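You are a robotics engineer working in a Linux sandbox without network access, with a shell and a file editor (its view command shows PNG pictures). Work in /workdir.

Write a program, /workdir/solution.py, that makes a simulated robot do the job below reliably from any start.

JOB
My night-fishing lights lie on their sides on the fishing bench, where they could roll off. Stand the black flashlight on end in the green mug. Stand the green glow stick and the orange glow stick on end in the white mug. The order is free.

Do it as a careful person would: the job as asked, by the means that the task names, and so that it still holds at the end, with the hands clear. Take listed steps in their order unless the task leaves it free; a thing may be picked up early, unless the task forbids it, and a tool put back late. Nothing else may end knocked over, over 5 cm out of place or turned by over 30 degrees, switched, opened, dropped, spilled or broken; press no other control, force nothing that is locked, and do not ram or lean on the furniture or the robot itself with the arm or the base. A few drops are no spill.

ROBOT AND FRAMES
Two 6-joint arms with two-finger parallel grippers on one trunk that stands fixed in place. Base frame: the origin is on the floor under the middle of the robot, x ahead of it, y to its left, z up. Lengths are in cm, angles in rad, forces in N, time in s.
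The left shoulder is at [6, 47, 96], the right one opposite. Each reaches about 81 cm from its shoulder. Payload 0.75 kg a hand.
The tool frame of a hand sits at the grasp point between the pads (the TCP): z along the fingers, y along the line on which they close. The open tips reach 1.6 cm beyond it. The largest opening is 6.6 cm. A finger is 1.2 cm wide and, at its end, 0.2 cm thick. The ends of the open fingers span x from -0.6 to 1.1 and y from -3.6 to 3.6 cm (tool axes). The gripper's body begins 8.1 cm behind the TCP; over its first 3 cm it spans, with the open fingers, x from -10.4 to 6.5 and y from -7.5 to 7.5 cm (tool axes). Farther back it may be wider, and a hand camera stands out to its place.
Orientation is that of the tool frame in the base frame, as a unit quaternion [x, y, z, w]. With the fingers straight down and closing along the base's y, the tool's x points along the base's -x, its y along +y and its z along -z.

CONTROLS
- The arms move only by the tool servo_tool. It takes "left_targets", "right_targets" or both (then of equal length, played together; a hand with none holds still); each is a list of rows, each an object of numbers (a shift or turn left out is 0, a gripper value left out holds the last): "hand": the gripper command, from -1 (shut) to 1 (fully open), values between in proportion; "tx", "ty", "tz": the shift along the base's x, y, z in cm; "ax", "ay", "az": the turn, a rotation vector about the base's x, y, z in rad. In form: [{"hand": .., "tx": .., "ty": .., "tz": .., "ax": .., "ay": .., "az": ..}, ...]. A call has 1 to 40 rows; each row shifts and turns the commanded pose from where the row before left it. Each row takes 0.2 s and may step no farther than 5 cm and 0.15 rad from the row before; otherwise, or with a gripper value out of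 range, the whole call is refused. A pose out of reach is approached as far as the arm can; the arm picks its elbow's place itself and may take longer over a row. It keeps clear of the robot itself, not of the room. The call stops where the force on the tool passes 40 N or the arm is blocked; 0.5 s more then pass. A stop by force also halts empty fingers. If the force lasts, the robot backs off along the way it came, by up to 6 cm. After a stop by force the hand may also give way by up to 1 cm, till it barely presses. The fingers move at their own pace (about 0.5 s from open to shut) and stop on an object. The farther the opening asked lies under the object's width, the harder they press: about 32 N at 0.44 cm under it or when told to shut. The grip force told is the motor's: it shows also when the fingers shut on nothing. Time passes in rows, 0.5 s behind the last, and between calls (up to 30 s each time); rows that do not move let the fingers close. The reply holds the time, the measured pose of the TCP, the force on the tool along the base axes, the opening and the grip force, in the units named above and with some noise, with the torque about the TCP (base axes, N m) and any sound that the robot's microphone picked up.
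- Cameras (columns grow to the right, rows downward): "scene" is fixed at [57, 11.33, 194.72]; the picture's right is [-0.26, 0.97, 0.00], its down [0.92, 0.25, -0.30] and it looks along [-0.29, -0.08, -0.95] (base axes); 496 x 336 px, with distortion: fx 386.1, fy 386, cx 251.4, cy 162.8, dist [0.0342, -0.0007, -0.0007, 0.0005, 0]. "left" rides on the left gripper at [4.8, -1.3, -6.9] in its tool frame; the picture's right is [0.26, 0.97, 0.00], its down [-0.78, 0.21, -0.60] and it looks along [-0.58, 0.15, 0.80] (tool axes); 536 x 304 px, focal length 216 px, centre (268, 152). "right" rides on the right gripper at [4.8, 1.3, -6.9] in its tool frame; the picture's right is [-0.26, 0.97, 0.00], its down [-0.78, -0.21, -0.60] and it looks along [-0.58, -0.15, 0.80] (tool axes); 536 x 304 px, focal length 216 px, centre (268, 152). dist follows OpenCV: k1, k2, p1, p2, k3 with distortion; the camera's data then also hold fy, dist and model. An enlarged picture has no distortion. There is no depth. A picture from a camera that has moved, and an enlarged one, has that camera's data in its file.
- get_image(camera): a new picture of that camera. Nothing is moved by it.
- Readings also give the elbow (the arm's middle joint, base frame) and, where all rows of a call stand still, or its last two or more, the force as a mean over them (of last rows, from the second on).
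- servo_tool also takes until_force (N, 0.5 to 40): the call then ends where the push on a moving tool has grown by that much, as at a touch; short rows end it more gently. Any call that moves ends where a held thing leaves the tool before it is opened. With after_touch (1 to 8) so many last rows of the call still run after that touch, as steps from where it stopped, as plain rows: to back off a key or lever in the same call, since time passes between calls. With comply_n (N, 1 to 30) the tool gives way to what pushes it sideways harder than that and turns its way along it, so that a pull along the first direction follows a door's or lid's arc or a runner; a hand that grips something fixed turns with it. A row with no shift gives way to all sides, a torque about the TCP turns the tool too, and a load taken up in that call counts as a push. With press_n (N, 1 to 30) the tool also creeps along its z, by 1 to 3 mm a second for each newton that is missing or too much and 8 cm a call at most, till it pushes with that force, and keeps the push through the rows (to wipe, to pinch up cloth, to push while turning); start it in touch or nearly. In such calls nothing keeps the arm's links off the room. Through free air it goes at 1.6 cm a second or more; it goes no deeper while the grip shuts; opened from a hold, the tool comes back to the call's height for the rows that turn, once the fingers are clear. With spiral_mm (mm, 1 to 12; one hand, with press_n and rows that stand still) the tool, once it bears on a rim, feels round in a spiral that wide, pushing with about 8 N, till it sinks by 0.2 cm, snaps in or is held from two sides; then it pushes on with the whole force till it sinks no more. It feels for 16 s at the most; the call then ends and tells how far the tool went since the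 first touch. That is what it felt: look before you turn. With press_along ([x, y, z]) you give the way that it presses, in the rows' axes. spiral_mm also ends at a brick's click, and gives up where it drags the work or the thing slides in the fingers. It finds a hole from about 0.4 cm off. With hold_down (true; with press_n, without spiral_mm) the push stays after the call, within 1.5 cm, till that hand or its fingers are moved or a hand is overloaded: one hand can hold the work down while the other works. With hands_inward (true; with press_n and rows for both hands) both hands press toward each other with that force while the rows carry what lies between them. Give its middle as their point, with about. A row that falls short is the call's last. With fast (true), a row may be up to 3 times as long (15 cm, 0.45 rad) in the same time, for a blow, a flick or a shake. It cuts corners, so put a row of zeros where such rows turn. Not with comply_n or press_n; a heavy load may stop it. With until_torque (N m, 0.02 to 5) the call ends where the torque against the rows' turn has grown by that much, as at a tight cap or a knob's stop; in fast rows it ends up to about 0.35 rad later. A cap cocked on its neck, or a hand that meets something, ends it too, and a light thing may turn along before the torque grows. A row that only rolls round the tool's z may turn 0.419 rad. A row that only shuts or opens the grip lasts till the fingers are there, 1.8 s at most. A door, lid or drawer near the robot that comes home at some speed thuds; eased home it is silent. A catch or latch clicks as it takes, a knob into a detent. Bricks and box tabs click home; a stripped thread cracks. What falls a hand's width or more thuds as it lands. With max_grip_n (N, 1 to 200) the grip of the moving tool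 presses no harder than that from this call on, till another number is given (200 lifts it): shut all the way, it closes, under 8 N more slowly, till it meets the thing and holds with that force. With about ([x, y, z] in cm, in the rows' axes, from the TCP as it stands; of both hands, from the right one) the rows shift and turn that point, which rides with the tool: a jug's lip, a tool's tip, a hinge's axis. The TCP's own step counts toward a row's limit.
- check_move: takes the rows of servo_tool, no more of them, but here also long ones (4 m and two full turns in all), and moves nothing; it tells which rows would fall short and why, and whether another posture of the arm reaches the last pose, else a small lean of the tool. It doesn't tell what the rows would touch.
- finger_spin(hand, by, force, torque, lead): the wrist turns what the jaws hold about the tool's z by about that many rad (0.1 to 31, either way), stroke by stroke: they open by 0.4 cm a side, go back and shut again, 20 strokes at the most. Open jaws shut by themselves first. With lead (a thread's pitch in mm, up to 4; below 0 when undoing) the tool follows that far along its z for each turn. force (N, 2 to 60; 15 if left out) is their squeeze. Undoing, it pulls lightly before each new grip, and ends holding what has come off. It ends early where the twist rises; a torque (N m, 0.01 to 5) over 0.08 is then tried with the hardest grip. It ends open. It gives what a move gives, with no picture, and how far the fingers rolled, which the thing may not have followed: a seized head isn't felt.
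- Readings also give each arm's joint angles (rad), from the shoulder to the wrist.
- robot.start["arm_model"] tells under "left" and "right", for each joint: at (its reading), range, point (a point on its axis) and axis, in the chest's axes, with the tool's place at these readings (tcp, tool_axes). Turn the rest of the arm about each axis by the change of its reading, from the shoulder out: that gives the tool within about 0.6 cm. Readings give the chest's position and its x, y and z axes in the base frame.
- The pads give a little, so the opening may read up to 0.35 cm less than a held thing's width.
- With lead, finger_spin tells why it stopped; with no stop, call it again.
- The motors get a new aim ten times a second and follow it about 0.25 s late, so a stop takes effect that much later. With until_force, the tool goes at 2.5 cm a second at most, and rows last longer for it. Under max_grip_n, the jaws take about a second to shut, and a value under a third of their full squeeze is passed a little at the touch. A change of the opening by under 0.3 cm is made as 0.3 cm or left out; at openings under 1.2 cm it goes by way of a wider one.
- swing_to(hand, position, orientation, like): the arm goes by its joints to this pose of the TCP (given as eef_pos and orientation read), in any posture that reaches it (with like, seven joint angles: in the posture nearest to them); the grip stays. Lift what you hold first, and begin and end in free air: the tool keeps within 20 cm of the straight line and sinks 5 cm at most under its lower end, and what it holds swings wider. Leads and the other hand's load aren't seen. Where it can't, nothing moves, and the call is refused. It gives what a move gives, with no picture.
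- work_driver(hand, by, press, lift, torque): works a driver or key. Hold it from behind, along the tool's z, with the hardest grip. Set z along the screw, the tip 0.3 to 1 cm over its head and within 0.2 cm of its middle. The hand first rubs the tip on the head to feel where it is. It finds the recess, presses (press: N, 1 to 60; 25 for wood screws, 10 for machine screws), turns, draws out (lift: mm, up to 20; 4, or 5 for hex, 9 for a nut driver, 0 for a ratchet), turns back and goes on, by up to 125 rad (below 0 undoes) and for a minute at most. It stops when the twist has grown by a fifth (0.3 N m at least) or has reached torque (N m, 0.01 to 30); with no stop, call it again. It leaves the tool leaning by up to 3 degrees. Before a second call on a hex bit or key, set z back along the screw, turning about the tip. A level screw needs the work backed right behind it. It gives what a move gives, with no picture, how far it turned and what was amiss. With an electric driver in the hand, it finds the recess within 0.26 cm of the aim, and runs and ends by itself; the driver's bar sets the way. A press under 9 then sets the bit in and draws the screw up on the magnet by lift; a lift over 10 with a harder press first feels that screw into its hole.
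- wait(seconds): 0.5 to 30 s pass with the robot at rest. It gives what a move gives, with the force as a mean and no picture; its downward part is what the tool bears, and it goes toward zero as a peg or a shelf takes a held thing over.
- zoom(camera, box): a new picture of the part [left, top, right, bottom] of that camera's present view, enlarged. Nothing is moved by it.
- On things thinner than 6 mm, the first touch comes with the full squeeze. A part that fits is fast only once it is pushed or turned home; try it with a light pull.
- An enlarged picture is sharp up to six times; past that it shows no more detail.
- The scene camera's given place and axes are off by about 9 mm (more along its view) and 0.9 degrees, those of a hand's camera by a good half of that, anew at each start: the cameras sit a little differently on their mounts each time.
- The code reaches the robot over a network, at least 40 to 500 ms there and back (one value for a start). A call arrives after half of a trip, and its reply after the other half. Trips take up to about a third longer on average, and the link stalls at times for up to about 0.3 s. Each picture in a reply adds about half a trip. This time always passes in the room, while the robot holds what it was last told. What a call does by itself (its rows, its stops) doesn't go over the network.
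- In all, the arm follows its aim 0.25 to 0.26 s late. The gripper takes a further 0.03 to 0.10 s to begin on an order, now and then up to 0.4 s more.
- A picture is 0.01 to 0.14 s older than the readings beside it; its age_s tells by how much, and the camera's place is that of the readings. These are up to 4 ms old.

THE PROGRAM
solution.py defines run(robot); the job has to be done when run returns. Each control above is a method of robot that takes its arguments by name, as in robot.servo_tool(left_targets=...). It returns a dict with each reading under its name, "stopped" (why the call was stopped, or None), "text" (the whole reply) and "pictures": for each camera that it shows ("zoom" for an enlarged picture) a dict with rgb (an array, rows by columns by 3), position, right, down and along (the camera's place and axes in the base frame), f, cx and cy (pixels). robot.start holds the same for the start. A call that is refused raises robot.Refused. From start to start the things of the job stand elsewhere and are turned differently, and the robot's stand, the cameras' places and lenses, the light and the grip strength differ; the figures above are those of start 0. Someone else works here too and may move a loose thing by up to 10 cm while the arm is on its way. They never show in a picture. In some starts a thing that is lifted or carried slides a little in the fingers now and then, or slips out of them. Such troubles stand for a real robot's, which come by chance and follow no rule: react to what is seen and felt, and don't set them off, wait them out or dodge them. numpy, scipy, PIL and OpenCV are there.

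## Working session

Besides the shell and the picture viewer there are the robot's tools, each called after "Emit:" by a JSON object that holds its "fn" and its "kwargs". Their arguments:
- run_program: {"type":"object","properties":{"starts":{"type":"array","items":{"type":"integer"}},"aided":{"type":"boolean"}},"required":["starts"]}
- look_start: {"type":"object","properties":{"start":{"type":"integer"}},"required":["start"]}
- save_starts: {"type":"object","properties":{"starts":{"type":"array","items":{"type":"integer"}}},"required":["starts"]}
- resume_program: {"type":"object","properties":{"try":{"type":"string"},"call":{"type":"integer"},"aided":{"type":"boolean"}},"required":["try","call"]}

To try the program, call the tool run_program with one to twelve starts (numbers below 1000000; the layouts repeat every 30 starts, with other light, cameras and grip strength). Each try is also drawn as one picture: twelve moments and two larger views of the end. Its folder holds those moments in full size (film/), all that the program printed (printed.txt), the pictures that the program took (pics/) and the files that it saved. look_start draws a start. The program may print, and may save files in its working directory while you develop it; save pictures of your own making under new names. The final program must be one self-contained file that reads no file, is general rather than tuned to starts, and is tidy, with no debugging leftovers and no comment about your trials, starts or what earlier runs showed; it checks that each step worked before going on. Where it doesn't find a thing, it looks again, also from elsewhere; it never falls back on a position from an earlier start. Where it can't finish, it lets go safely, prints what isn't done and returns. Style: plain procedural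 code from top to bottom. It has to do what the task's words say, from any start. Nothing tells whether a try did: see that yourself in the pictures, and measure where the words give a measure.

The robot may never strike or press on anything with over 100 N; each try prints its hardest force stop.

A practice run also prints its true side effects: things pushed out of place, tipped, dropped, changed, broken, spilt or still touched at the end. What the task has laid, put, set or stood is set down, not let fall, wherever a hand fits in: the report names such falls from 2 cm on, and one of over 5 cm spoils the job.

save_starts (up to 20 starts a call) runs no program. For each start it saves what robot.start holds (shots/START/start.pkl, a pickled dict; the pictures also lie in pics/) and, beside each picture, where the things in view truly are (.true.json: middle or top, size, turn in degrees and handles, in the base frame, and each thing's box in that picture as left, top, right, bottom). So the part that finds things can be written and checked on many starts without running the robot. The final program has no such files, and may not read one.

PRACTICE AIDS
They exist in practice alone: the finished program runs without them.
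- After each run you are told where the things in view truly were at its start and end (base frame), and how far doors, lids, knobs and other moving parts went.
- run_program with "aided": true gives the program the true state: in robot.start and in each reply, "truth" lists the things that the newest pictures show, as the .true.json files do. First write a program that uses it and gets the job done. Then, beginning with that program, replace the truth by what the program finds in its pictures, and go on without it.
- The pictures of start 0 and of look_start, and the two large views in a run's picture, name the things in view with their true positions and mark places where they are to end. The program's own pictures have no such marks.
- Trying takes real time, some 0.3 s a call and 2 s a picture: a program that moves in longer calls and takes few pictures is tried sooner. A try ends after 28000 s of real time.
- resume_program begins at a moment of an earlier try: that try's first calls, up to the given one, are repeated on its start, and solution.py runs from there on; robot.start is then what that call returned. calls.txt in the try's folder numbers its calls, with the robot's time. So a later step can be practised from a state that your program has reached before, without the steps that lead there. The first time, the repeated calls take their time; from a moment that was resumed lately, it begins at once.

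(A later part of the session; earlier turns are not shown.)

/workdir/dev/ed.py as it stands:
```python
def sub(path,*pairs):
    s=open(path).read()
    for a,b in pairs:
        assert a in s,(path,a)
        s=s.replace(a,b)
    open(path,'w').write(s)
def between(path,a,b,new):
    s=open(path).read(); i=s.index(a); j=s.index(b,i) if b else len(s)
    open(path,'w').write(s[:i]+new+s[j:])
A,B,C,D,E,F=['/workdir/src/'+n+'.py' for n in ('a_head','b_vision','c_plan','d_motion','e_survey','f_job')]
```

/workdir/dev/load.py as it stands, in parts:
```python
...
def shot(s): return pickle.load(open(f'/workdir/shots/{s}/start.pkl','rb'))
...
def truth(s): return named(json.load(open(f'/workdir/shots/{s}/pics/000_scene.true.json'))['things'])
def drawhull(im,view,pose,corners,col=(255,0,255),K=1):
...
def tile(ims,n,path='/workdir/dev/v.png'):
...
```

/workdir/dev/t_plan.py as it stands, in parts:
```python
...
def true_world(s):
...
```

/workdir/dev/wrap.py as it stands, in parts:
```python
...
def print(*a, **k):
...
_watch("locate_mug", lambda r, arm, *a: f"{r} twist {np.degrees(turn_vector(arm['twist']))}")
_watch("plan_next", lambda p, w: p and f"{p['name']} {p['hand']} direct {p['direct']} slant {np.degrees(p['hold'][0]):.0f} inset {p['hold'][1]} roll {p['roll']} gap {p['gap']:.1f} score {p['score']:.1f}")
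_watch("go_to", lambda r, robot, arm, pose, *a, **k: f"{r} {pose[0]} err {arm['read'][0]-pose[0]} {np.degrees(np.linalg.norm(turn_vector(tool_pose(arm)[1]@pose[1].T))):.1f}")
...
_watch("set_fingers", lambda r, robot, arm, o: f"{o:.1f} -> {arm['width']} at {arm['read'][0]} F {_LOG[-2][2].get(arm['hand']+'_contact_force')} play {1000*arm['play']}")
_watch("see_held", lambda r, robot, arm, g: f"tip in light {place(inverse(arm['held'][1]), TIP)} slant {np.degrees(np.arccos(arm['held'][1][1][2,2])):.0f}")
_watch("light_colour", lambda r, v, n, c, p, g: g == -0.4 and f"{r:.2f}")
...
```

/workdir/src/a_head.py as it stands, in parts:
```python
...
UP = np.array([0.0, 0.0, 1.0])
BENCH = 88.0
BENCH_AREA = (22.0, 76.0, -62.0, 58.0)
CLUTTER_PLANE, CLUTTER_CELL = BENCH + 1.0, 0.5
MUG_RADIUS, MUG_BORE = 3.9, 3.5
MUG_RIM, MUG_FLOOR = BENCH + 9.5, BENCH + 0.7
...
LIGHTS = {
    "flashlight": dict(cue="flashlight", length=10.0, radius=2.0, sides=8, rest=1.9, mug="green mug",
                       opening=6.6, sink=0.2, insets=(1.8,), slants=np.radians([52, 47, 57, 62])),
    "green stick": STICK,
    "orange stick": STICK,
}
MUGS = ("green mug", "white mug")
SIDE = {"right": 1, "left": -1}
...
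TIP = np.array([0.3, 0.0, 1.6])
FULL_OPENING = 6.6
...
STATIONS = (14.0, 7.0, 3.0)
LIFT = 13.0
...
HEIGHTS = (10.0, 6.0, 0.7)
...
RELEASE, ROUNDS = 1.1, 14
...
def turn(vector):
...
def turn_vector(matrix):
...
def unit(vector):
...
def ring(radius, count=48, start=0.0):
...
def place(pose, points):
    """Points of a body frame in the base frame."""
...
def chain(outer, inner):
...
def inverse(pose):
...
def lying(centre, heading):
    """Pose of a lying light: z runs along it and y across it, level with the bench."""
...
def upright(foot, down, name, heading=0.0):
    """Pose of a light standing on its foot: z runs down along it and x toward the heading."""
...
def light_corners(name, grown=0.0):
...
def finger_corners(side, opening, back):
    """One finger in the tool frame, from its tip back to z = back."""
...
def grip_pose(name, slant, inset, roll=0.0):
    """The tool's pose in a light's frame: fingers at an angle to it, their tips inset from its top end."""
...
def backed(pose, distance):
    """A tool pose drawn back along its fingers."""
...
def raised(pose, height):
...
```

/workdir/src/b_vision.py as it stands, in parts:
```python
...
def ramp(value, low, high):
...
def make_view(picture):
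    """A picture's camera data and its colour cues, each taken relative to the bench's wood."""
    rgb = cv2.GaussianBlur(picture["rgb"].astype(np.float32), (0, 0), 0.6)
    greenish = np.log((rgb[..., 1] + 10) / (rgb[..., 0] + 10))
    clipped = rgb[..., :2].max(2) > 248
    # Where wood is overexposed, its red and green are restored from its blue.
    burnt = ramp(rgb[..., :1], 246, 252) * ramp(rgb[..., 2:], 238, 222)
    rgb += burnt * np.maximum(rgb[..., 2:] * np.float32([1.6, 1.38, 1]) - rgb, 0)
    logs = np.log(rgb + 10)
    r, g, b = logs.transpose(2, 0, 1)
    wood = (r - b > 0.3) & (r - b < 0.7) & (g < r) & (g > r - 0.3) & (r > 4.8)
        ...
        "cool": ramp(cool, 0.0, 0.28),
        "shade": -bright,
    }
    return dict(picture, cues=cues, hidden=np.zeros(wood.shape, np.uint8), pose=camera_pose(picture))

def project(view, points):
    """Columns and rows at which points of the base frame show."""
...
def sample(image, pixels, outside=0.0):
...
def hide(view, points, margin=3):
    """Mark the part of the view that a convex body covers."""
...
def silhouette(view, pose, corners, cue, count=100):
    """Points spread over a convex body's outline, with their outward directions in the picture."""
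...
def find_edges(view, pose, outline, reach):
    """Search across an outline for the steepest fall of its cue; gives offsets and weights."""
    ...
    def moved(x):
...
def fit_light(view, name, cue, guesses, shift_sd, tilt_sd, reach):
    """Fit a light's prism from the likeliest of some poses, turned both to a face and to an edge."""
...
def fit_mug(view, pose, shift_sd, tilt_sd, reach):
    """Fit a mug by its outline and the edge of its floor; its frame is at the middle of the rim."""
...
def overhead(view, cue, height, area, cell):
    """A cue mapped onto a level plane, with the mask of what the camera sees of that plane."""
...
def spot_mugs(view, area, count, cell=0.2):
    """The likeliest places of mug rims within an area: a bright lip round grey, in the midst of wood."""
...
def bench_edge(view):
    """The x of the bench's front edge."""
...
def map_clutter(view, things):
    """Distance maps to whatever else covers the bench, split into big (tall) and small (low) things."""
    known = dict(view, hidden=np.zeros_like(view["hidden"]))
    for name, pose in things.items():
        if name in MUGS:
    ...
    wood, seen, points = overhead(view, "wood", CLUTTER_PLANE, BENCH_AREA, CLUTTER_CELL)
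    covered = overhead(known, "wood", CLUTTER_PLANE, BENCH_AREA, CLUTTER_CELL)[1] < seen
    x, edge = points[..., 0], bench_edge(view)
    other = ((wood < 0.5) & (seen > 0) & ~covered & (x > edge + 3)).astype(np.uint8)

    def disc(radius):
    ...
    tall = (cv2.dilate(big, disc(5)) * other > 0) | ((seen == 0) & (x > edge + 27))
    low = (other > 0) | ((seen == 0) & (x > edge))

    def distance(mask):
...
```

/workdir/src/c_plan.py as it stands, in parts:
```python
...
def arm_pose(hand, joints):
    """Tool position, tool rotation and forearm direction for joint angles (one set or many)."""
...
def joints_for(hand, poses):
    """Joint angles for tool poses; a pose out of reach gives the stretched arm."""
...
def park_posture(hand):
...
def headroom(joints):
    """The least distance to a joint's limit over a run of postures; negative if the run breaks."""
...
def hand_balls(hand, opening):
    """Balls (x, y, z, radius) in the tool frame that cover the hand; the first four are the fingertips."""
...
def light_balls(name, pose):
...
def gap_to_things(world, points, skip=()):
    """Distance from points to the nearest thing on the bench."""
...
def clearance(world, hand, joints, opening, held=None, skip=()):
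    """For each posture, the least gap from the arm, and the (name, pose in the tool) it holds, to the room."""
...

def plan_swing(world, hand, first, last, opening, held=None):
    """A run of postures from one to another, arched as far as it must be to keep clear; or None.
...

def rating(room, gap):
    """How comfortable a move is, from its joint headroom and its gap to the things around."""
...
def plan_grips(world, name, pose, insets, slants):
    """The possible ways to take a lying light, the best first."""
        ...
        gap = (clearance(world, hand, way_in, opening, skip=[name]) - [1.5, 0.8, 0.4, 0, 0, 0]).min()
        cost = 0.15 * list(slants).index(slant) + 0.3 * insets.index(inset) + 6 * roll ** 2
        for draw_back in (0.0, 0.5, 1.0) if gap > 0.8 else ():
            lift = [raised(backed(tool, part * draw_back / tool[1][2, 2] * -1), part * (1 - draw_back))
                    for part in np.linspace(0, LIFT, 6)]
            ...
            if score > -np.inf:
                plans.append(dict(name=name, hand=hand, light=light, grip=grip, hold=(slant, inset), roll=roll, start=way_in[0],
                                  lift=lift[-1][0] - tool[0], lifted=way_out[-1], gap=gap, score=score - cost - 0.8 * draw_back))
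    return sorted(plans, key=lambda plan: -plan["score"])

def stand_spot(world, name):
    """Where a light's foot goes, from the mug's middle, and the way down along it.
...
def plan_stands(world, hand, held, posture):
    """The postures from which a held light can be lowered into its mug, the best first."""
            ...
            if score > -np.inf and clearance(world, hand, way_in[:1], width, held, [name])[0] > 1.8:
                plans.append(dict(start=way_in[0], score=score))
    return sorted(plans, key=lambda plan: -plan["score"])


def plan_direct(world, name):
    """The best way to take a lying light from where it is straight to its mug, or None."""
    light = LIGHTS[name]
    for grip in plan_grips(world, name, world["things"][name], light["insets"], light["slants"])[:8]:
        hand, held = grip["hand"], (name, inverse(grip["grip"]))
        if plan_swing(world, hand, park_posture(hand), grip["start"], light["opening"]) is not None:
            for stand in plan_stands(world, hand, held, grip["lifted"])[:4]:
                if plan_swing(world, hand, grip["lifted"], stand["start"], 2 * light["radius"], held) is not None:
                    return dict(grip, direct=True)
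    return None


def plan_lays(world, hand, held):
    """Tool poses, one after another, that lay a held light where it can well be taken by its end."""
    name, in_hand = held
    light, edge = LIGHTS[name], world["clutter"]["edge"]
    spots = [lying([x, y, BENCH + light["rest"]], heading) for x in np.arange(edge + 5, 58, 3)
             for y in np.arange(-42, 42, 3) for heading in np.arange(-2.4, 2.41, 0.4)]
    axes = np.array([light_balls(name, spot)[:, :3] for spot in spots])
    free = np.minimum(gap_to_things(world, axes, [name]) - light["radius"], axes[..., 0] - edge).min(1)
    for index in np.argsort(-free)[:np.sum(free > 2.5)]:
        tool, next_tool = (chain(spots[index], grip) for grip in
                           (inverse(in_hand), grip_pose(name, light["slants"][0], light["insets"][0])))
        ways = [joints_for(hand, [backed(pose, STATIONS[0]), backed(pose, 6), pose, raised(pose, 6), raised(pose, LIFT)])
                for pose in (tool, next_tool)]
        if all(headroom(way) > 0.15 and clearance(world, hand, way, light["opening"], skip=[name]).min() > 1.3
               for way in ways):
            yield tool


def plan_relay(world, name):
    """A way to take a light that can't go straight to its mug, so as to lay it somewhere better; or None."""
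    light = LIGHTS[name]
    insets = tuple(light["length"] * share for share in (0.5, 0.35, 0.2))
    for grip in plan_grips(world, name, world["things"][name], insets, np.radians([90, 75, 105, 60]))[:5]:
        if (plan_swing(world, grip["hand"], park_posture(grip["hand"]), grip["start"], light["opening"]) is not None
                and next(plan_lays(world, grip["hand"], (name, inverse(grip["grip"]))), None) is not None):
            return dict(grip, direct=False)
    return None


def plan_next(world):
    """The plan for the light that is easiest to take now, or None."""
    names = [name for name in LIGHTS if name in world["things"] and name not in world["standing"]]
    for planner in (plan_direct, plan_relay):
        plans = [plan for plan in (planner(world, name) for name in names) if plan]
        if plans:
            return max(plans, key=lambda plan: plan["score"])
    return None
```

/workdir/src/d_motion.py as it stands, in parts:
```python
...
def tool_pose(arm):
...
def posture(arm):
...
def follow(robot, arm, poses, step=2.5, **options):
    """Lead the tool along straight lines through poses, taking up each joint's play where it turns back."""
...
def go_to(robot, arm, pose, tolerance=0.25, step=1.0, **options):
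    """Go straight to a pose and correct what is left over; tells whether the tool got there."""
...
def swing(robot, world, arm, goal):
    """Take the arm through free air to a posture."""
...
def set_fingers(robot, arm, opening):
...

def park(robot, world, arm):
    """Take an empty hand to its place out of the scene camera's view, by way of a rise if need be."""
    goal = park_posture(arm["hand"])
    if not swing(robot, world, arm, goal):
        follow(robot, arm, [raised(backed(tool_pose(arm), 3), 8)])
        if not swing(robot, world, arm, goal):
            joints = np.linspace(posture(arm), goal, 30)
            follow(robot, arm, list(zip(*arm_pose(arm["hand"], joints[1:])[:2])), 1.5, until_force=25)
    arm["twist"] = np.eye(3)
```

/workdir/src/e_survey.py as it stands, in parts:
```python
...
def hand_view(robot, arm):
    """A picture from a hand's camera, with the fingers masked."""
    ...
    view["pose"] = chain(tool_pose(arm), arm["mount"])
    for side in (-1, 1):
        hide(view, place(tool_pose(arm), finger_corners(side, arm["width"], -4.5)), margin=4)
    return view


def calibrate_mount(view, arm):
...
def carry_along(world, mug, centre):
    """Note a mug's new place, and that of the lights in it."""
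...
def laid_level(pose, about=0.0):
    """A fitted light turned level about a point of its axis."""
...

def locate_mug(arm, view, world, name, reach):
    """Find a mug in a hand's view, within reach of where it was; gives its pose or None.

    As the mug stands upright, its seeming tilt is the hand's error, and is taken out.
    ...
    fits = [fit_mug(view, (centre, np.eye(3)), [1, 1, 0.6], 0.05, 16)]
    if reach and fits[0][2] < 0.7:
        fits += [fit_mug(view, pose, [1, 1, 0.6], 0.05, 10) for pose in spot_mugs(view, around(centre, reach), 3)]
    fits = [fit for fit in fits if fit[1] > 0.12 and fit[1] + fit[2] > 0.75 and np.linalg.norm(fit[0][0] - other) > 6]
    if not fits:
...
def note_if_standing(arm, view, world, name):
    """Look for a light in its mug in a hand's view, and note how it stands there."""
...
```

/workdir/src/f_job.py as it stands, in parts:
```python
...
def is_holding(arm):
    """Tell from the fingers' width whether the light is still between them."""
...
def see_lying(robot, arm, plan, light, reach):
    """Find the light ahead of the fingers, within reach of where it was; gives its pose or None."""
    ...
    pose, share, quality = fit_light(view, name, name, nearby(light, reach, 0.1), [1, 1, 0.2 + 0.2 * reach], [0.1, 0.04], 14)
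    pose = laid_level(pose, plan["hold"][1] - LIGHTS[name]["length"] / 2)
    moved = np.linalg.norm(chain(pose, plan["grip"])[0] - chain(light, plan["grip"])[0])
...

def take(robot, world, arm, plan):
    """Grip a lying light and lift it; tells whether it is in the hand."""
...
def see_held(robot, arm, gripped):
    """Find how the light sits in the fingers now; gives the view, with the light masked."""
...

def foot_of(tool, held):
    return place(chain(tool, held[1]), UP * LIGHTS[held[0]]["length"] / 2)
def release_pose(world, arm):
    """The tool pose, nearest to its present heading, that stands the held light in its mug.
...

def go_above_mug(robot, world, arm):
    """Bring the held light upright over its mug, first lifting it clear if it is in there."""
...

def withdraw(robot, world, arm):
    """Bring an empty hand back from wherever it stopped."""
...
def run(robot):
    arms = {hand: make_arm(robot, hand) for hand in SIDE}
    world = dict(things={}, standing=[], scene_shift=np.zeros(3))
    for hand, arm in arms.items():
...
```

View /workdir/dev/v.png

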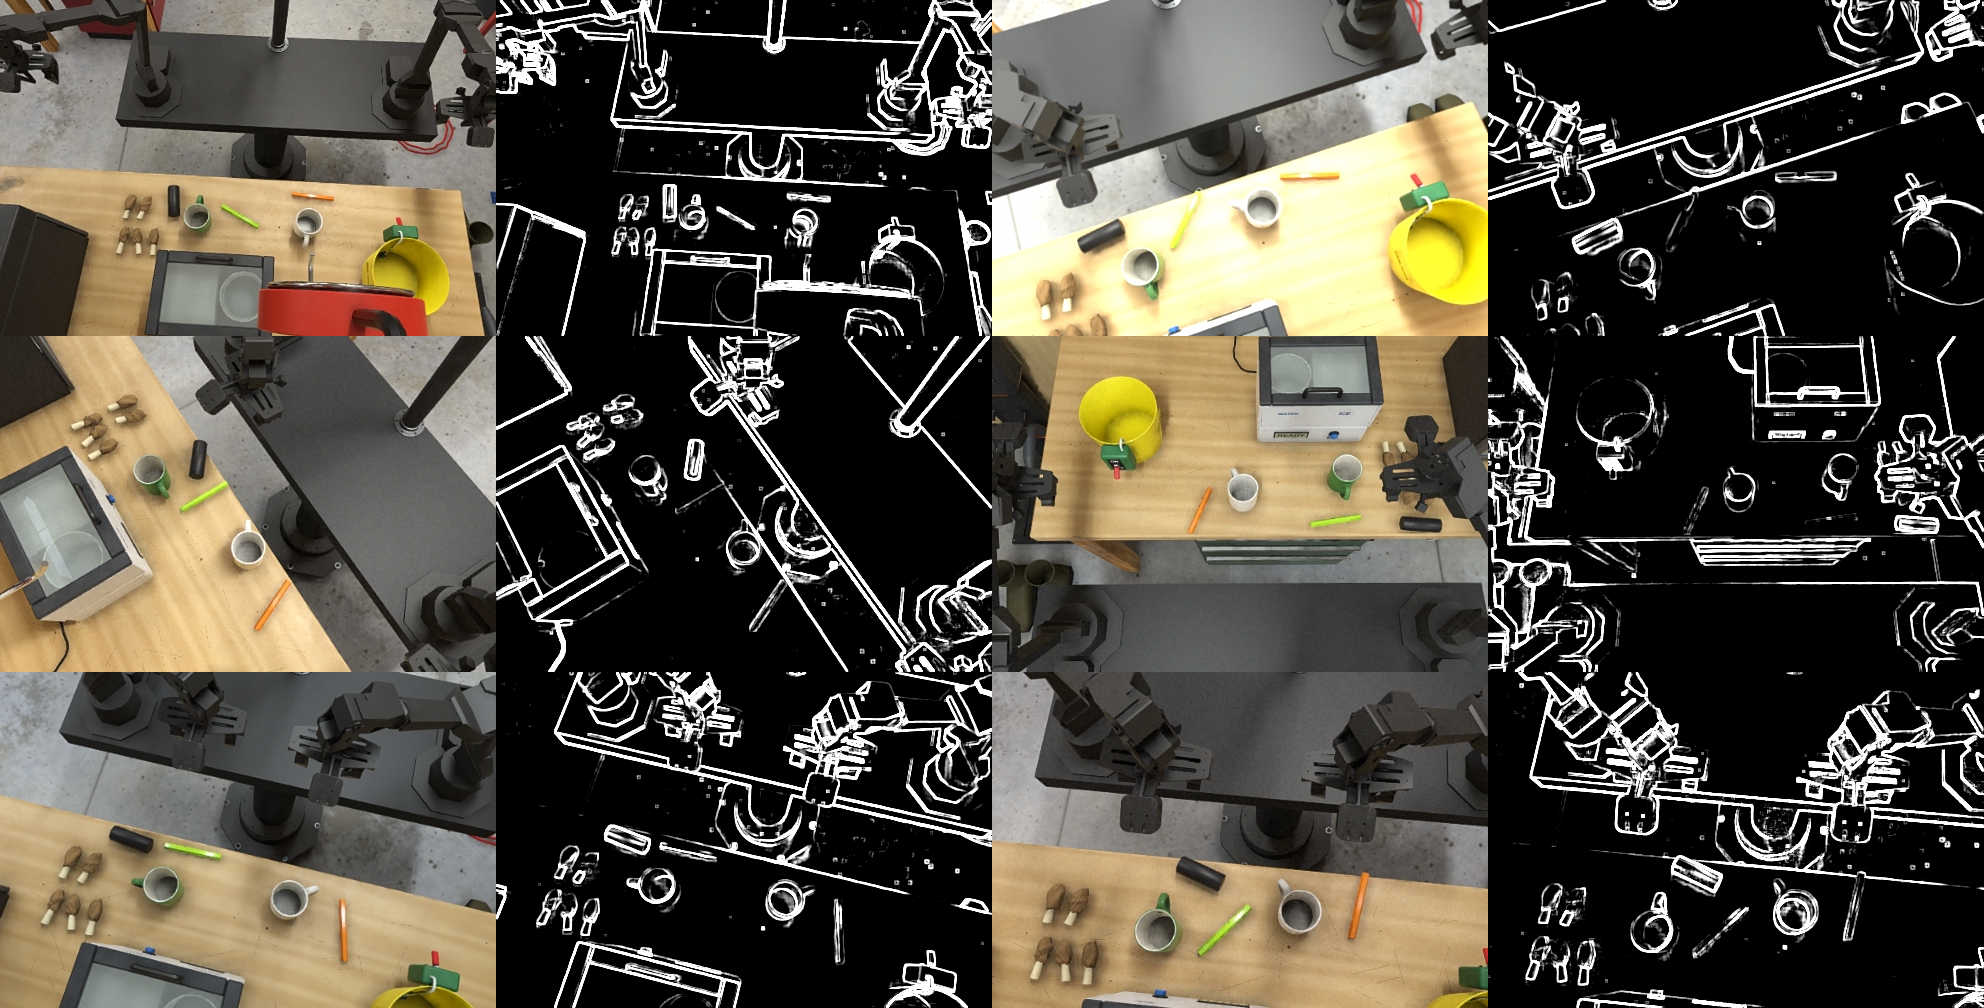

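```bash
cd /workdir; cp -r src dev/src_008; cat > dev/e1.py <<'E'
exec(open('/workdir/dev/ed.py').read())
sub(B,('''        "shade": -bright,
''','''        "shade": -bright,
        "rough": ramp(cv2.morphologyEx(bright, cv2.MORPH_GRADIENT, np.ones((3, 3), np.uint8)), 0.15, 0.4),
'''),
('''    covered = overhead(known, "wood", CLUTTER_PLANE, BENCH_AREA, CLUTTER_CELL)[1] < seen
    x, edge = points[..., 0], bench_edge(view)
    other = ((wood < 0.5) & (seen > 0) & ~covered & (x > edge + 3)).astype(np.uint8)
''','''    rough, uncovered, _ = overhead(known, "rough", CLUTTER_PLANE, BENCH_AREA, CLUTTER_CELL)
    x, edge = points[..., 0], bench_edge(view)
    unknown = (seen > 0) & (uncovered > 0) & (x > edge + 3)
    other, rough = (((wood < 0.5) & unknown).astype(np.uint8), ((rough > 0.3) & unknown).astype(np.uint8))
'''),
('''    low = (other > 0) | ((seen == 0) & (x > edge))
''','''    rough = cv2.morphologyEx(cv2.morphologyEx(rough, cv2.MORPH_CLOSE, disc(1.0)), cv2.MORPH_OPEN, disc(1.0))
    low = (other > 0) | (rough > 0) | ((seen == 0) & (x > edge))
'''))
between(C,'def plan_swing','def rating','''def swing_shapes(hand, first, last, held, part):
    """Runs of postures from one to another: direct and arched ones first, then ones that bulge every way.

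    What is held is kept on a straight line where that can be done.
    """
    middle, hump = held[1][0] if held else np.zeros(3), abs(np.sin(np.pi * part)) ** 0.7
    for straight, arch, pace in itertools.product((True, False) if held else (False,), (0, 3, 6, 10, 15), (1, 2, 0.5)):
        share = np.hstack([np.tile(part, 3), np.tile(1 - (1 - part ** max(pace, 1)) ** max(1 / pace, 1), 3)])
        position, tool, _ = arm_pose(hand, first + (last - first) * share)
        line = position + tool @ middle
        line = line[0] + part * (line[-1] - line[0]) if straight else line
        yield joints_for(hand, list(zip(line - tool @ middle + arch * hump * UP, tool)))
    for bulge in sorted(np.random.default_rng(0).normal(0, 0.3, (200, 6)), key=np.linalg.norm):
        yield first + (last - first) * part + bulge * hump


def plan_swing(world, hand, first, last, opening, held=None):
    """A run of postures from one to another that keeps clear of the things and over the bench; or None."""
    skip = held[:1] if held else ()
    part = np.linspace(0, 1, int(abs(last - first).max() / 0.08) + 10)[:, None]
    ends = clearance(world, hand, np.array([first, last]), opening, held, skip)
    wanted = np.minimum(2.5, np.minimum(ends[0] + 8 * part[:, 0], ends[1] + 8 * (1 - part[:, 0])) - 0.5)
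    room = min(0.0, headroom(first[None]), headroom(last[None])) - 0.05
    for joints in swing_shapes(hand, first, last, held, part):
        position = arm_pose(hand, joints)[0]
        nearest, _, lowest = position.min(0) - position[[0, -1]].min(0)
        if (headroom(joints) > room and abs(np.diff(joints, axis=0)).max() < 0.3 and nearest > -5 and lowest > -2.5
                and (clearance(world, hand, joints, opening, held, skip) >= wanted).all()):
            return joints
    return None


''')
sub(C,('''        cost = 0.15 * list(slants).index(slant) + 0.3 * insets.index(inset) + 6 * roll ** 2
''','''        cost = 0.15 * list(slants).index(slant) + 0.3 * insets.index(inset) + 6 * roll ** 2
        cost += 0.4 * world["tried"].count((name, hand, slant))
'''),
('''                plans.append(dict(name=name, hand=hand, light=light, grip=grip, hold=(slant, inset), roll=roll, start=way_in[0],
                                  lift=lift[-1][0] - tool[0], lifted=way_out[-1], gap=gap, score=score - cost - 0.8 * draw_back))
''','''                plans.append(dict(name=name, hand=hand, light=light, grip=grip, slant=slant, inset=inset,
                                  start=way_in[0], lift=lift[-1][0] - tool[0], lifted=way_out[-1],
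                                  score=score - cost - 0.8 * draw_back))
'''),
('''                plans.append(dict(start=way_in[0], score=score))
    return sorted(plans, key=lambda plan: -plan["score"])
''','''                plans.append((score, way_in[0]))
    return [joints for _, joints in sorted(plans, key=lambda plan: -plan[0])]
'''))
between(C,'def plan_direct','def plan_next','''def plan_direct(world, name):
    """The best way to take a lying light from where it is straight to its mug, or None."""
    light, failed = LIGHTS[name], []
    for grip in plan_grips(world, name, world["things"][name], light["insets"], light["slants"]):
        hand, held = grip["hand"], (name, inverse(grip["grip"]))
        kind = hand, grip["slant"], grip["light"][1][0, 2] > 0
        if failed.count(kind) >= 2:
            continue
        stands = plan_stands(world, hand, held, grip["lifted"])[:3]
        if (any(plan_swing(world, hand, grip["lifted"], goal, 2 * light["radius"], held) is not None for goal in stands)
                and plan_swing(world, hand, park_posture(hand), grip["start"], light["opening"]) is not None):
            return dict(grip, direct=True)
        failed.append(kind)
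    return None


def plan_lays(world, hand, held, origin):
    """Tool poses, one after another, that lay a held light on a free spot from which it can go to its mug."""
    name, in_hand = held
    light, edge = LIGHTS[name], world["clutter"]["edge"]
    across = unit(np.cross([0, 1, 0], in_hand[1][:, 2]))
    squared = in_hand[0], np.column_stack([across, np.cross(in_hand[1][:, 2], across), in_hand[1][:, 2]])
    grips = ((taker, grip_pose(name, slant, light["insets"][0])) for slant in light["slants"] for taker in SIDE)
    grips = list(itertools.islice(((taker, grip) for taker, grip in grips
                                   if plan_stands(world, taker, (name, inverse(grip)), park_posture(taker))), 3))

    def is_free(hand, tool):
        way = joints_for(hand, [backed(tool, STATIONS[0]), backed(tool, 6), tool, raised(tool, 6), raised(tool, LIFT)])
        return headroom(way) > 0.15 and clearance(world, hand, way, light["opening"], skip=[name]).min() > 1.3

    spots = [lying([x, y, BENCH + light["rest"]], heading) for x in np.arange(edge + 5, 60, 2.5)
             for y in np.arange(-42, 42, 3) for heading in np.arange(-2.4, 2.41, 0.4)]
    axes = np.array([light_balls(name, spot)[:, :3] for spot in spots])
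    free = np.minimum(gap_to_things(world, axes, [name]) - light["radius"], axes[..., 0] - edge - 1).min(1)
    for index in np.argsort(0.04 * np.linalg.norm(axes[:, 4] - origin, axis=1) - np.minimum(free, 5)):
        tool, other_way = chain(spots[index], inverse(squared)), chain(spots[index], (np.zeros(3), turn([np.pi, 0, 0])))
        if (free[index] > 2 and is_free(hand, tool)
                and any(is_free(taker, chain(spot, grip)) for taker, grip in grips for spot in (spots[index], other_way))):
            yield tool


def plan_relay(world, name):
    """A way to take a light that can't go straight to its mug, so as to lay it somewhere better; or None."""
    light, pose = LIGHTS[name], world["things"][name]
    insets = tuple(light["length"] * share for share in (0.5, 0.35, 0.2))
    for grip in plan_grips(world, name, pose, insets, np.radians([90, 75, 105, 60]))[:5]:
        if (plan_swing(world, grip["hand"], park_posture(grip["hand"]), grip["start"], light["opening"]) is not None
                and next(plan_lays(world, grip["hand"], (name, inverse(grip["grip"])), pose[0]), None) is not None):
            return dict(grip, direct=False)
    return None


''')
between(D,'def park(',None,'''def park(robot, world, arm):
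    """Take an empty hand to its place out of the scene camera's view, by way of a rise if need be."""
    for _ in range(3):
        if swing(robot, world, arm, park_posture(arm["hand"])):
            break
        follow(robot, arm, [raised(backed(tool_pose(arm), 3), 4)])
    arm["twist"] = np.eye(3)
''')
sub(E,('''    for side in (-1, 1):
        hide(view, place(tool_pose(arm), finger_corners(side, arm["width"], -4.5)), margin=4)
''','''    for side in (-1, 1):
        root = itertools.product((-3.6, 0.5), side * (arm["width"] / 2 + np.array([0.5, 5.0])), (-5.0, -8.0))
        for part in (finger_corners(side, arm["width"], -5.5), list(root)):
            hide(view, place(tool_pose(arm), part), margin=4)
'''),
('''def locate_mug(arm, view, world, name, reach):
    """Find a mug in a hand's view, within reach of where it was; gives its pose or None.
''','''def locate_mug(arm, view, world, name, reach):
    """Find a mug in a hand's view, within reach of where it was; gives the middle of its rim or None.
'''),
('''    if reach and fits[0][2] < 0.7:
''','''    if fits[0][1] < 0.4 or fits[0][2] < 0.7:
'''),
('''fit[1] > 0.12 and fit[1] + fit[2] > 0.75 and''','''fit[1] > 0.3 and fit[2] > 0.45 and'''))
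sub(F,('plan["hold"][1]','plan["inset"]'))
between(F,'def take(','def foot_of','''def see_held(robot, arm, over_mug=False):
    """Find how the light sits in the fingers now; gives the view, with the light masked.

    The flashlight's foot can't be told from the dark inside of a mug, so there only its top is checked,
    and None is given if that has moved.
    """
    (name, before), view = arm["held"], hand_view(robot, arm)
    from_tool, pivot = dict(view, pose=arm["mount"]), place(inverse(before), TIP) * UP
    if over_mug and name == "flashlight":
        points, outward, cue = silhouette(from_tool, before, light_corners(name), name)
        top = points[:, 2] < 0.1 - LIGHTS[name]["length"] / 2
        offset, strength, visible = find_edges(from_tool, before, (points[top], outward[top], cue), 6)
        if np.sum((strength > 0.3) & (abs(offset) < 3)) < 0.4 * visible.sum():
            return None
    else:
        slides = [chain(before, chain((pivot, turn(angle * before[1][1])), (along * UP - pivot, np.eye(3))))
                  for angle in np.linspace(-0.6, 0.6, 13) for along in (-1, 0, 1, 2)]
        slides = [(position + depth * np.cross([0, 1, 0], rotation[:, 2]), rotation)
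                  for position, rotation in slides for depth in (-0.5, 0, 0.5)]
        still, slid = (fit_light(from_tool, name, name, guesses, [0.3, 0.12, 0.3], [0.025, 0.04], 14)
                       for guesses in ([before], slides))
        pose, _, quality = slid if slid[1] > still[1] + 0.1 and slid[2] > still[2] + 0.1 else still
        if quality > 0.45:
            arm["held"] = name, pose
    hide(view, place(chain(tool_pose(arm), arm["held"][1]), light_corners(name, 0.1)))
    arm["view"] = view
    return view


def take(robot, world, arm, plan):
    """Grip a lying light and lift it; tells whether it is in the hand."""
    name, light = plan["name"], plan["light"]
    world["tried"].append((name, arm["hand"], plan["slant"]))
    set_fingers(robot, arm, LIGHTS[name]["opening"])
    if not swing(robot, world, arm, plan["start"]):
        return False
    for back, reach in zip(STATIONS[1:] + (0.9,), (2.5, 1.5, 1.0)):
        light = see_lying(robot, arm, plan, light, reach)
        if light is None:
            print(f"The {name} is not where it was.")
            return False
        tool = chain(light, plan["grip"])
        if not go_to(robot, arm, backed(tool, back), 0.15 + 0.06 * back):
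            print(f"The hand was held up on its way to the {name}.")
            return False
    follow(robot, arm, [raised(tool, -LIGHTS[name]["sink"])], 0.5)
    set_fingers(robot, arm, 0)
    arm["held"] = name, inverse(plan["grip"])
    if is_holding(arm):
        del world["things"][name]
        see_held(robot, arm)
        arm["taken"] = tool, (tool[0] + plan["lift"], tool[1])
        follow(robot, arm, [raised(tool, 1.5), arm["taken"][1]], 1.5)
    return is_holding(arm)


''')
between(F,'def go_above_mug','def withdraw','''def plan_looks(world, arm, hover):
    """Postures near the one over the mug that show the mug past the fingers and the held light against wood."""
    hand, name, looks = arm["hand"], arm["held"][0], []
    position, rotation, _ = arm_pose(hand, hover)
    ahead = unit(rotation[:, 2] * [1, 1, 0])
    aside, rim = np.cross(UP, ahead), world["things"][LIGHTS[name]["mug"]][0] + ring(MUG_RADIUS + 1.0)
    for back, side, rise, bow in itertools.product((0, 4, 8, 12), range(-12, 13, 4), (1, 5), (0, 0.25, 0.5)):
        tool = position - back * ahead + side * aside + rise * UP, turn(bow * aside) @ rotation
        camera, foot, joints = chain(tool, arm["mount"]), foot_of(tool, arm["held"]), joints_for(hand, [tool])
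        seen = np.mean(sample(arm["view"]["hidden"], project(dict(arm["view"], pose=camera), rim), 1.0) == 0)
        backdrop = camera[0] + (foot - camera[0]) * (BENCH + 1 - camera[0][2]) / (foot[2] - camera[0][2])
        plain = min(gap_to_things(world, backdrop[None])[0], min(backdrop[0], foot[0]) - world["clutter"]["edge"] - 2)
        if headroom(joints) > 0.08 and clearance(world, hand, joints, arm["width"], arm["held"])[0] > 2:
            score = min(seen, 0.9) + 0.08 * min(plain, 2) - 0.01 * (np.hypot(back, side) + rise) - 0.1 * bow
            looks.append((score, joints[0]))
    return [joints for _, joints in sorted(looks, key=lambda look: -look[0])]


def swing_to_first(robot, world, arm, goals):
    """Carry the held light to the first of some postures that it can get to."""
    return any(is_holding(arm) and swing(robot, world, arm, goal) for goal in goals[:4]) and is_holding(arm)


def find_mug_from_aside(robot, world, arm):
    """Carry the held light to where the hand sees its mug, from more sides if need be; gives its place or None."""
    hovers, eyes = plan_stands(world, arm["hand"], arm["held"], posture(arm)), []
    while hovers and len(eyes) < 3:
        looks = [joints for joints in plan_looks(world, arm, hovers[0])
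                 if all(np.linalg.norm(arm_pose(arm["hand"], joints)[0] - eye) > 9 for eye in eyes)]
        if not swing_to_first(robot, world, arm, looks):
            break
        eyes.append(tool_pose(arm)[0])
        centre = locate_mug(arm, see_held(robot, arm), world, LIGHTS[arm["held"][0]]["mug"], 14)
        if centre is not None:
            return centre
    return None


def lower_into_mug(robot, world, arm, confirmed):
    """Lower the held light into the mug below it, looking at both on the way; tells whether it got down.

    The fingers hide most of the mug, so a mug whose place was confirmed from aside need not be seen.
    """
    name = arm["held"][0]
    mug, heights = LIGHTS[name]["mug"], list(HEIGHTS)
    for _ in range(len(HEIGHTS) + 3):
        view = see_held(robot, arm, over_mug=True)
        if view is None:
            print(f"The {name} has slid in the fingers.")
            return False
        pose, share, quality = fit_mug(view, (world["things"][mug][0], np.eye(3)), [0.8, 0.8, 0.3], 0.01, 14)
        if share > 0.12 and quality > 0.55:
            carry_along(world, mug, pose[0])
        elif not confirmed and foot_of(tool_pose(arm), arm["held"])[2] > MUG_RIM - 1:
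            print(f"The {mug} doesn't show below the {name}.")
            return False
        tool = release_pose(world, arm)
        off = foot_of(tool_pose(arm), arm["held"]) - foot_of(tool, arm["held"])
        astray = np.linalg.norm(off[:2])
        if astray > 3.5 or np.linalg.norm(turn_vector(tool[1] @ tool_pose(arm)[1].T)) > 0.3:
            return False
        height = off[2] if astray > 0.9 and heights[0] < HEIGHTS[0] else heights.pop(0)
        if not (go_to(robot, arm, raised(tool, height)) and is_holding(arm)):
            print(f"The {name} did not get into the {mug}.")
            return False
        if not heights:
            follow(robot, arm, [raised(tool, -0.1)], 0.4)
            return True
    return False


def stand(robot, world, arm):
    """Carry the held light to its mug and stand it in there; tells whether it was seen standing."""
    name = arm["held"][0]
    mug = LIGHTS[name]["mug"]
    for attempt in range(4):
        centre = find_mug_from_aside(robot, world, arm)
        if centre is None:
            return False
        confirmed = attempt > 0 and np.linalg.norm(centre - world["things"][mug][0]) < 2
        carry_along(world, mug, centre)
        if not swing_to_first(robot, world, arm, plan_stands(world, arm["hand"], arm["held"], posture(arm))):
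            return False
        if lower_into_mug(robot, world, arm, confirmed):
            let_go(robot, arm)
            return note_if_standing(arm, hand_view(robot, arm), world, name)
        if is_holding(arm):
            follow(robot, arm, [raised(tool_pose(arm), max(0.5, MUG_RIM + 3 - foot_of(tool_pose(arm), arm["held"])[2]))], 1.0)
        if not is_holding(arm):
            return False
    return False


def let_go(robot, arm):
    """Open the fingers a little and draw them back from what they held."""
    set_fingers(robot, arm, arm["width"] + RELEASE)
    arm["held"] = None
    follow(robot, arm, [backed(tool_pose(arm), 5)], 0.8)
    set_fingers(robot, arm, FULL_OPENING)


def lay_down(robot, world, arm):
    """Lay the held light where it is easy to take up again, or else back where it was taken."""
    lays = itertools.islice(plan_lays(world, arm["hand"], arm["held"], arm["taken"][0][0]), 6)
    for tool, above in [(tool, raised(tool, LIFT)) for tool in lays] + [arm["taken"]]:
        if is_holding(arm) and swing(robot, world, arm, joints_for(arm["hand"], [above])[0]):
            break
    else:
        tool = tool_pose(arm)
    if is_holding(arm):
        lowest = place(chain(tool, arm["held"][1]), light_corners(arm["held"][0]))[:, 2].min()
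        tool = raised(tool, max(0.0, BENCH - lowest - 0.3))
        go_to(robot, arm, raised(tool, 1.2))
        follow(robot, arm, [raised(tool, -0.1)], 0.4)
        let_go(robot, arm)


''')
sub(F,('world = dict(things={}, standing=[], scene_shift','world = dict(things={}, standing=[], tried=[], scene_shift'))
sub('/workdir/dev/wrap.py',("np.degrees(p['hold'][0]):.0f} inset {p['hold'][1]} roll {p['roll']} gap {p['gap']:.1f} score","np.degrees(p['slant']):.0f} inset {p['inset']} y {p['grip'][1][:,1]} score"),
('lambda r, robot, arm, g: f"tip in light','lambda r, robot, arm, **k: f"{r is not None} tip in light'))
E
python dev/e1.py
cat > dev/t_plan2.py <<'E'
exec(open('/workdir/dev/t_plan.py').read().split("HOME=")[0])
ims=[]
for s in (map(int,sys.argv[1:]) if len(sys.argv)>1 else range(30)):
    W,v=true_world(s); W['tried']=[]; t=time.time(); o=[]
    c=W['clutter']; ims.append(cv2.resize(np.dstack([c['tall']==0,c['low']==0,gap_to_things(W,overhead(v,'wood',88.7,BENCH_AREA,.5)[2])<0]).astype(np.uint8)*255,None,fx=1.2,fy=1.2))
    while True:
        p=plan_next(W)
        if p is None: break
        n=p['name']; o.append(f"{n[:3]} {p['hand'][0]} {np.degrees(p['slant']):.0f} i{p['inset']} {p['score']:.1f}"+('' if p['direct'] else ' RELAY'))
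        if p['direct']:
            off,down=stand_spot(W,n); W['things'][n]=upright(W['things'][LIGHTS[n]['mug']][0]+off-8.8*UP,down,n); W['standing'].append(n)
        else:
            held=(n,inverse(p['grip'])); tool=next(plan_lays(W,p['hand'],held,W['things'][n][0])); W['things'][n]=laid_level(chain(tool,held[1])); o.append(str(W['things'][n][0][:2]))
        if len(o)>10: break
    print(s,c['edge'],' | '.join(o),'' if len(W['standing'])==3 else 'FAIL',round(time.time()-t,1),flush=True)
tile(ims,5)
E
python dev/t_plan2.py
```

```text
0 35.5 ora l 60 i3.0 5.0 | gre r 67 i3.0 4.2 FAIL 1.1
1 30.5 ora l 60 i3.0 4.6 | gre r 60 i3.0 3.0 FAIL 0.9
2 35.5 ora l 60 i3.0 5.0 | fla r 52 i1.8 4.8 | gre r 60 i3.0 4.2  1.2
3 30.5  FAIL 0.7
4 35.0 ora l 60 i3.0 5.0 | gre r 74 i3.0 4.4 FAIL 1.0
5 29.0 ora l 60 i3.0 5.0 | gre r 67 i3.0 4.5 FAIL 1.2
6 35.5 gre r 74 i3.0 4.4 | ora l 80 i3.0 3.7 FAIL 1.1
7 35.5 ora l 60 i3.0 5.0 | fla r 52 i1.8 4.8 | gre l 60 i4.0 4.3  1.6
8 40.5 ora l 60 i3.0 5.0 | fla r 62 i1.8 4.5 | gre r 74 i3.0 2.8  1.1
9 30.0 gre l 60 i3.0 4.0 FAIL 0.7
10 30.0  FAIL 0.6
11 35.5 fla r 52 i1.8 4.8 | gre r 60 i3.0 4.3 | ora l 80 i3.0 4.0  1.0
12 35.0 ora l 80 i4.0 3.7 | gre r 67 i3.0 2.2 FAIL 0.9
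13 30.5 ora l 67 i3.0 4.7 FAIL 0.9
14 30.5 ora l 60 i3.0 5.0 | gre r 60 i3.0 4.3 | fla r 47 i1.8 3.3  1.1
15 40.5 ora l 60 i3.0 5.0 | fla r 52 i1.8 4.5 | gre r 74 i3.0 4.4  1.3
16 40.0 fla r 52 i1.8 4.7 | gre l 53 i3.0 4.2 | ora l 80 i3.0 3.8  1.4
17 40.5 fla r 52 i1.8 4.8 | gre r 67 i3.0 4.1 | ora l 60 i3.0 3.7  1.4
18 35.5 gre l 60 i3.0 5.0 | ora l 60 i3.0 5.0 | fla l 52 i1.8 4.8  1.2
19 30.0 fla r 52 i1.8 3.8 FAIL 2.9
20 35.0 ora l 90 i7.0 3.4 RELAY | [52.5 24. ] | ora l 60 i3.0 5.0 FAIL 1.9
21 35.5 gre r 60 i3.0 5.0 | fla r 62 i1.8 4.5 | ora l 60 i3.0 4.3  1.5
22 40.5 fla r 52 i1.8 4.8 | gre r 60 i3.0 4.3 | ora l 74 i3.0 4.1  1.3
23 30.5 gre r 60 i3.0 5.0 | ora l 60 i3.0 4.3 FAIL 1.3
24 36.0 fla r 52 i1.8 4.7 | gre l 60 i3.0 4.3 | ora l 74 i4.0 3.7  1.4
25 35.5 ora l 60 i3.0 5.0 | fla r 52 i1.8 4.8 | gre r 67 i3.0 4.2  1.3
26 35.5 fla r 57 i1.8 4.7 | gre r 67 i3.0 4.2 | ora l 67 i3.0 4.0  1.5
27 35.5 fla r 52 i1.8 3.5 | gre r 80 i4.0 3.7 FAIL 1.1
28 35.5 ora l 60 i3.0 5.0 | gre r 74 i3.0 4.1 | fla r 52 i1.8 4.1  1.1
29 40.5 ora l 60 i3.0 5.0 | gre r 60 i3.0 4.9 | fla r 52 i1.8 4.8  1.1
```

View /workdir/dev/v.png

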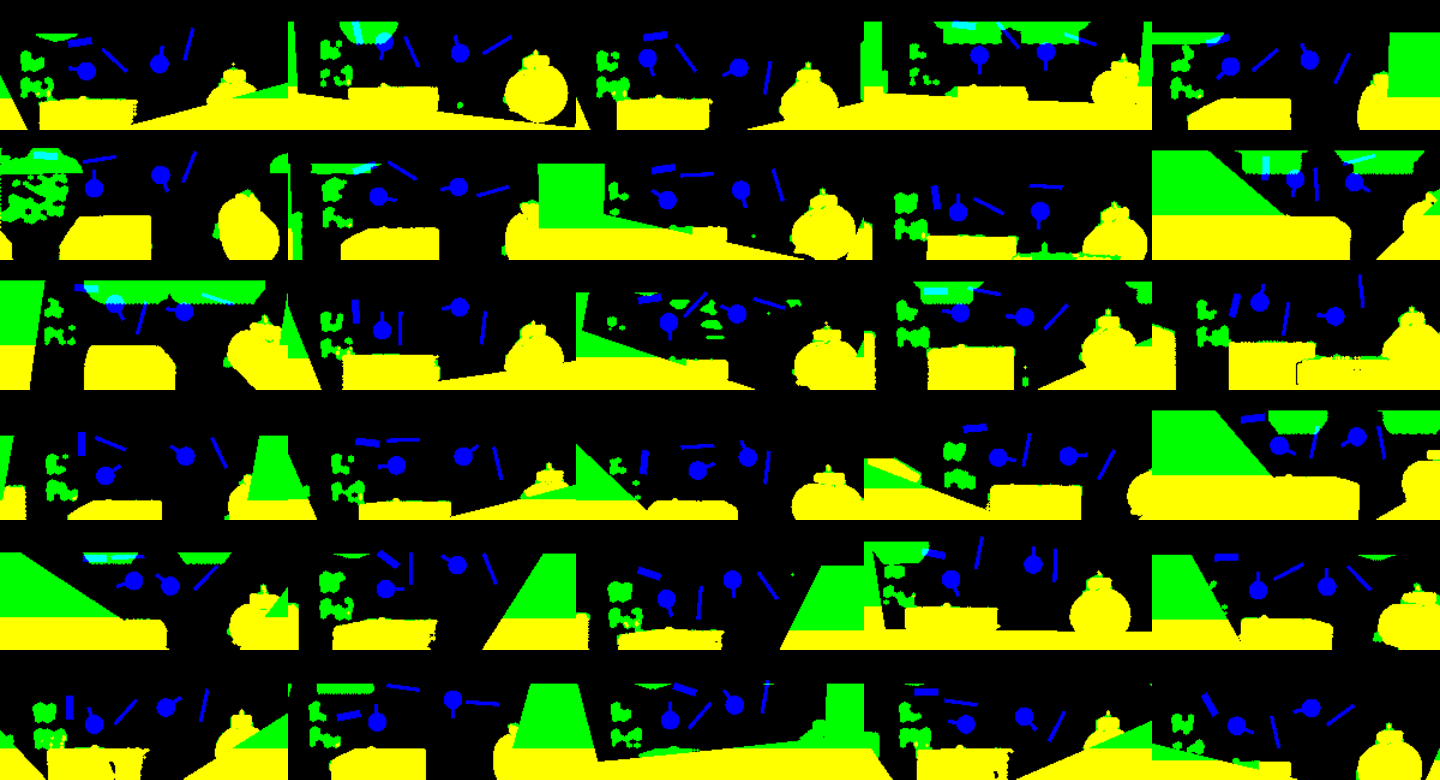

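```bash
cd /workdir; cat > dev/e2.py <<'E'
exec(open('/workdir/dev/ed.py').read())
sub(B,('''    low = (other > 0) | (rough > 0) | ((seen == 0) & (x > edge))
''','''    low = (rough > 0) | ((seen == 0) & (x > edge))
'''),
('''    known = dict(view, hidden=np.zeros_like(view["hidden"]))
''','''    known = dict(view, hidden=view["hidden"].copy())
'''))
between(C,'def plan_next',None,'''def plan_next(world):
    """The plan for the light that is easiest to take now, or None; at a pinch it may brush low things."""
    names = [name for name in LIGHTS if name in world["things"] and name not in world["standing"]]
    for leeway, planner in itertools.product((0.0, 3.0), (plan_direct, plan_relay)):
        room = dict(world, clutter=dict(world["clutter"], low=world["clutter"]["low"] + leeway))
        plans = [plan for plan in (planner(room, name) for name in names) if plan]
        if plans:
            return max(plans, key=lambda plan: plan["score"])
    return None
''')
E
python dev/e2.py
cat > dev/t_plan.py <<'E'
import sys; exec(open('/workdir/dev/load.py').read())
def true_world(s):
    v=make_view(shot(s)['pictures']['scene']); T=truth(s); d=shot(s)
    E=[]
    for p in spot_mugs(v,BENCH_AREA,4):
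        f=fit_mug(v,p,[1,1,.03],.01,3); E.append((f[2],min([T[n][0]-f[0][0] for n in MUGS],key=np.linalg.norm)))
    E.sort(key=lambda e:-e[0]); v['pose']=(v['pose'][0]+(E[0][1]+E[1][1])/2*[1,1,0],v['pose'][1])
    edge=bench_edge(v)
    for h in SIDE:
        q=np.delete(d[h+'_joint angles'],2); p,R,fa=arm_pose(h,q)
        for b in np.vstack([hand_balls(h,6.6)]): hide(v,place((p,R),b[:3])+ring(b[3]+3.5,10))
    P=overhead(v,'wood',89,BENCH_AREA,.1)[2]; px=project(v,P[P[...,0]>edge]).round().astype(int); M=np.zeros(v['hidden'].shape,bool); px=px[(px>=0).all(1)&(px[:,0]<M.shape[1])&(px[:,1]<M.shape[0])]; M[px[:,1],px[:,0]]=1
    v['cues']['wood'][(v['hidden']>0)&M]=1; v['cues']['rough'][(v['hidden']>0)]=0; v['hidden'][:]=0
    return dict(things=T,clutter=map_clutter(v,T),standing=[]),v
E
python dev/t_plan2.py
cat > dev/t_x.py <<'E'
exec(open('/workdir/dev/load.py').read())
ims=[]
for s in range(30):
    v=make_view(shot(s)['pictures']['scene']); im=v['rgb'].copy()
    for h in SIDE:
        p,R,fa=arm_pose(h,park_posture(h)); b=hand_balls(h,6.6)
        drawhull(im,v,(p,R),np.vstack([x[:3]+ring(x[3],8) for x in b]))
    ims.append(cv2.resize(im,None,fx=.6,fy=.6,interpolation=cv2.INTER_AREA))
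tile(ims,6)
E
python dev/t_x.py
```

```text
0 35.5 fla r 52 i1.8 5.0 | ora l 60 i3.0 5.0 | gre r 67 i3.0 4.2  1.5
1 30.5 fla r 52 i1.8 4.8 | ora l 60 i3.0 4.6 | gre r 60 i3.0 3.0  1.3
2 35.5 ora l 60 i3.0 5.0 | fla r 52 i1.8 4.8 | gre r 60 i3.0 4.2  1.3
3 30.0 fla r 52 i1.8 5.0 | gre r 67 i3.0 4.7 | ora l 80 i3.0 4.0  1.9
4 35.0 fla r 52 i1.8 5.0 | ora l 60 i3.0 5.0 | gre r 74 i3.0 4.4  1.6
5 29.0 fla r 52 i1.8 5.0 | ora l 60 i3.0 5.0 | gre r 67 i3.0 4.6  2.2
6 35.5 fla r 52 i1.8 5.0 | gre r 67 i3.0 4.7 | ora l 80 i3.0 3.7  1.6
7 35.5 ora l 60 i3.0 5.0 | fla r 52 i1.8 4.8 | gre l 60 i4.0 4.3  1.7
8 40.5 ora l 60 i3.0 5.0 | fla r 62 i1.8 4.5 | gre r 74 i3.0 2.8  1.2
9 30.0 fla r 52 i1.8 5.0 | ora l 60 i3.0 5.0 | gre l 60 i3.0 4.0  1.7
10 30.5 fla r 52 i1.8 5.0 | gre l 53 i3.0 4.4 | ora l 80 i3.0 4.0  1.6
11 35.5 fla r 52 i1.8 4.8 | gre r 60 i3.0 4.3 | ora l 80 i3.0 4.0  1.1
12 35.0 fla r 52 i1.8 5.0 | ora l 74 i3.0 4.4 | gre r 60 i3.0 4.3  1.8
13 30.5 fla r 52 i1.8 5.0 | ora l 67 i3.0 4.7 | gre l 60 i3.0 4.3  1.5
14 30.5 ora l 60 i3.0 5.0 | gre r 60 i3.0 4.3 | fla r 47 i1.8 3.3  1.2
15 41.0 ora l 60 i3.0 5.0 | fla r 52 i1.8 4.5 | gre r 74 i3.0 4.4  1.5
16 40.0 fla r 52 i1.8 4.7 | gre l 53 i3.0 4.2 | ora l 80 i3.0 3.8  1.5
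17 40.5 fla r 52 i1.8 4.8 | gre r 67 i3.0 4.1 | ora l 60 i3.0 3.7  1.5
18 35.5 gre l 60 i3.0 5.0 | ora l 60 i3.0 5.0 | fla l 52 i1.8 4.8  1.3
19 30.5 gre l 60 i3.0 5.0 | fla r 62 i1.8 4.5 | ora l 67 i3.0 4.0  1.4
20 35.5 ora l 67 i3.0 4.7 | gre l 67 i3.0 4.1 | fla r 52 i1.8 5.0  1.4
21 35.5 gre r 60 i3.0 5.0 | fla r 52 i1.8 4.8 | ora l 60 i3.0 4.3  1.5
22 40.5 fla r 52 i1.8 4.8 | gre r 60 i3.0 4.3 | ora l 74 i3.0 4.1  1.3
23 30.5 fla r 52 i1.8 5.0 | gre r 60 i3.0 5.0 | ora l 60 i3.0 4.3  1.7
24 36.0 fla r 52 i1.8 4.7 | gre l 60 i3.0 4.3 | ora l 67 i3.0 4.2  1.4
25 35.5 ora l 60 i3.0 5.0 | fla r 52 i1.8 4.8 | gre r 67 i3.0 4.2  1.3
26 35.5 fla r 57 i1.8 4.7 | gre r 67 i3.0 4.2 | ora l 67 i3.0 4.0  1.5
27 35.5 ora l 60 i3.0 5.0 | fla r 62 i1.8 3.7 | gre r 80 i4.0 3.7  1.0
28 35.5 ora l 60 i3.0 5.0 | fla r 52 i1.8 4.8 | gre r 60 i3.0 5.0  1.4
29 40.5 ora l 60 i3.0 5.0 | gre r 60 i3.0 4.9 | fla r 52 i1.8 4.8  1.0
```

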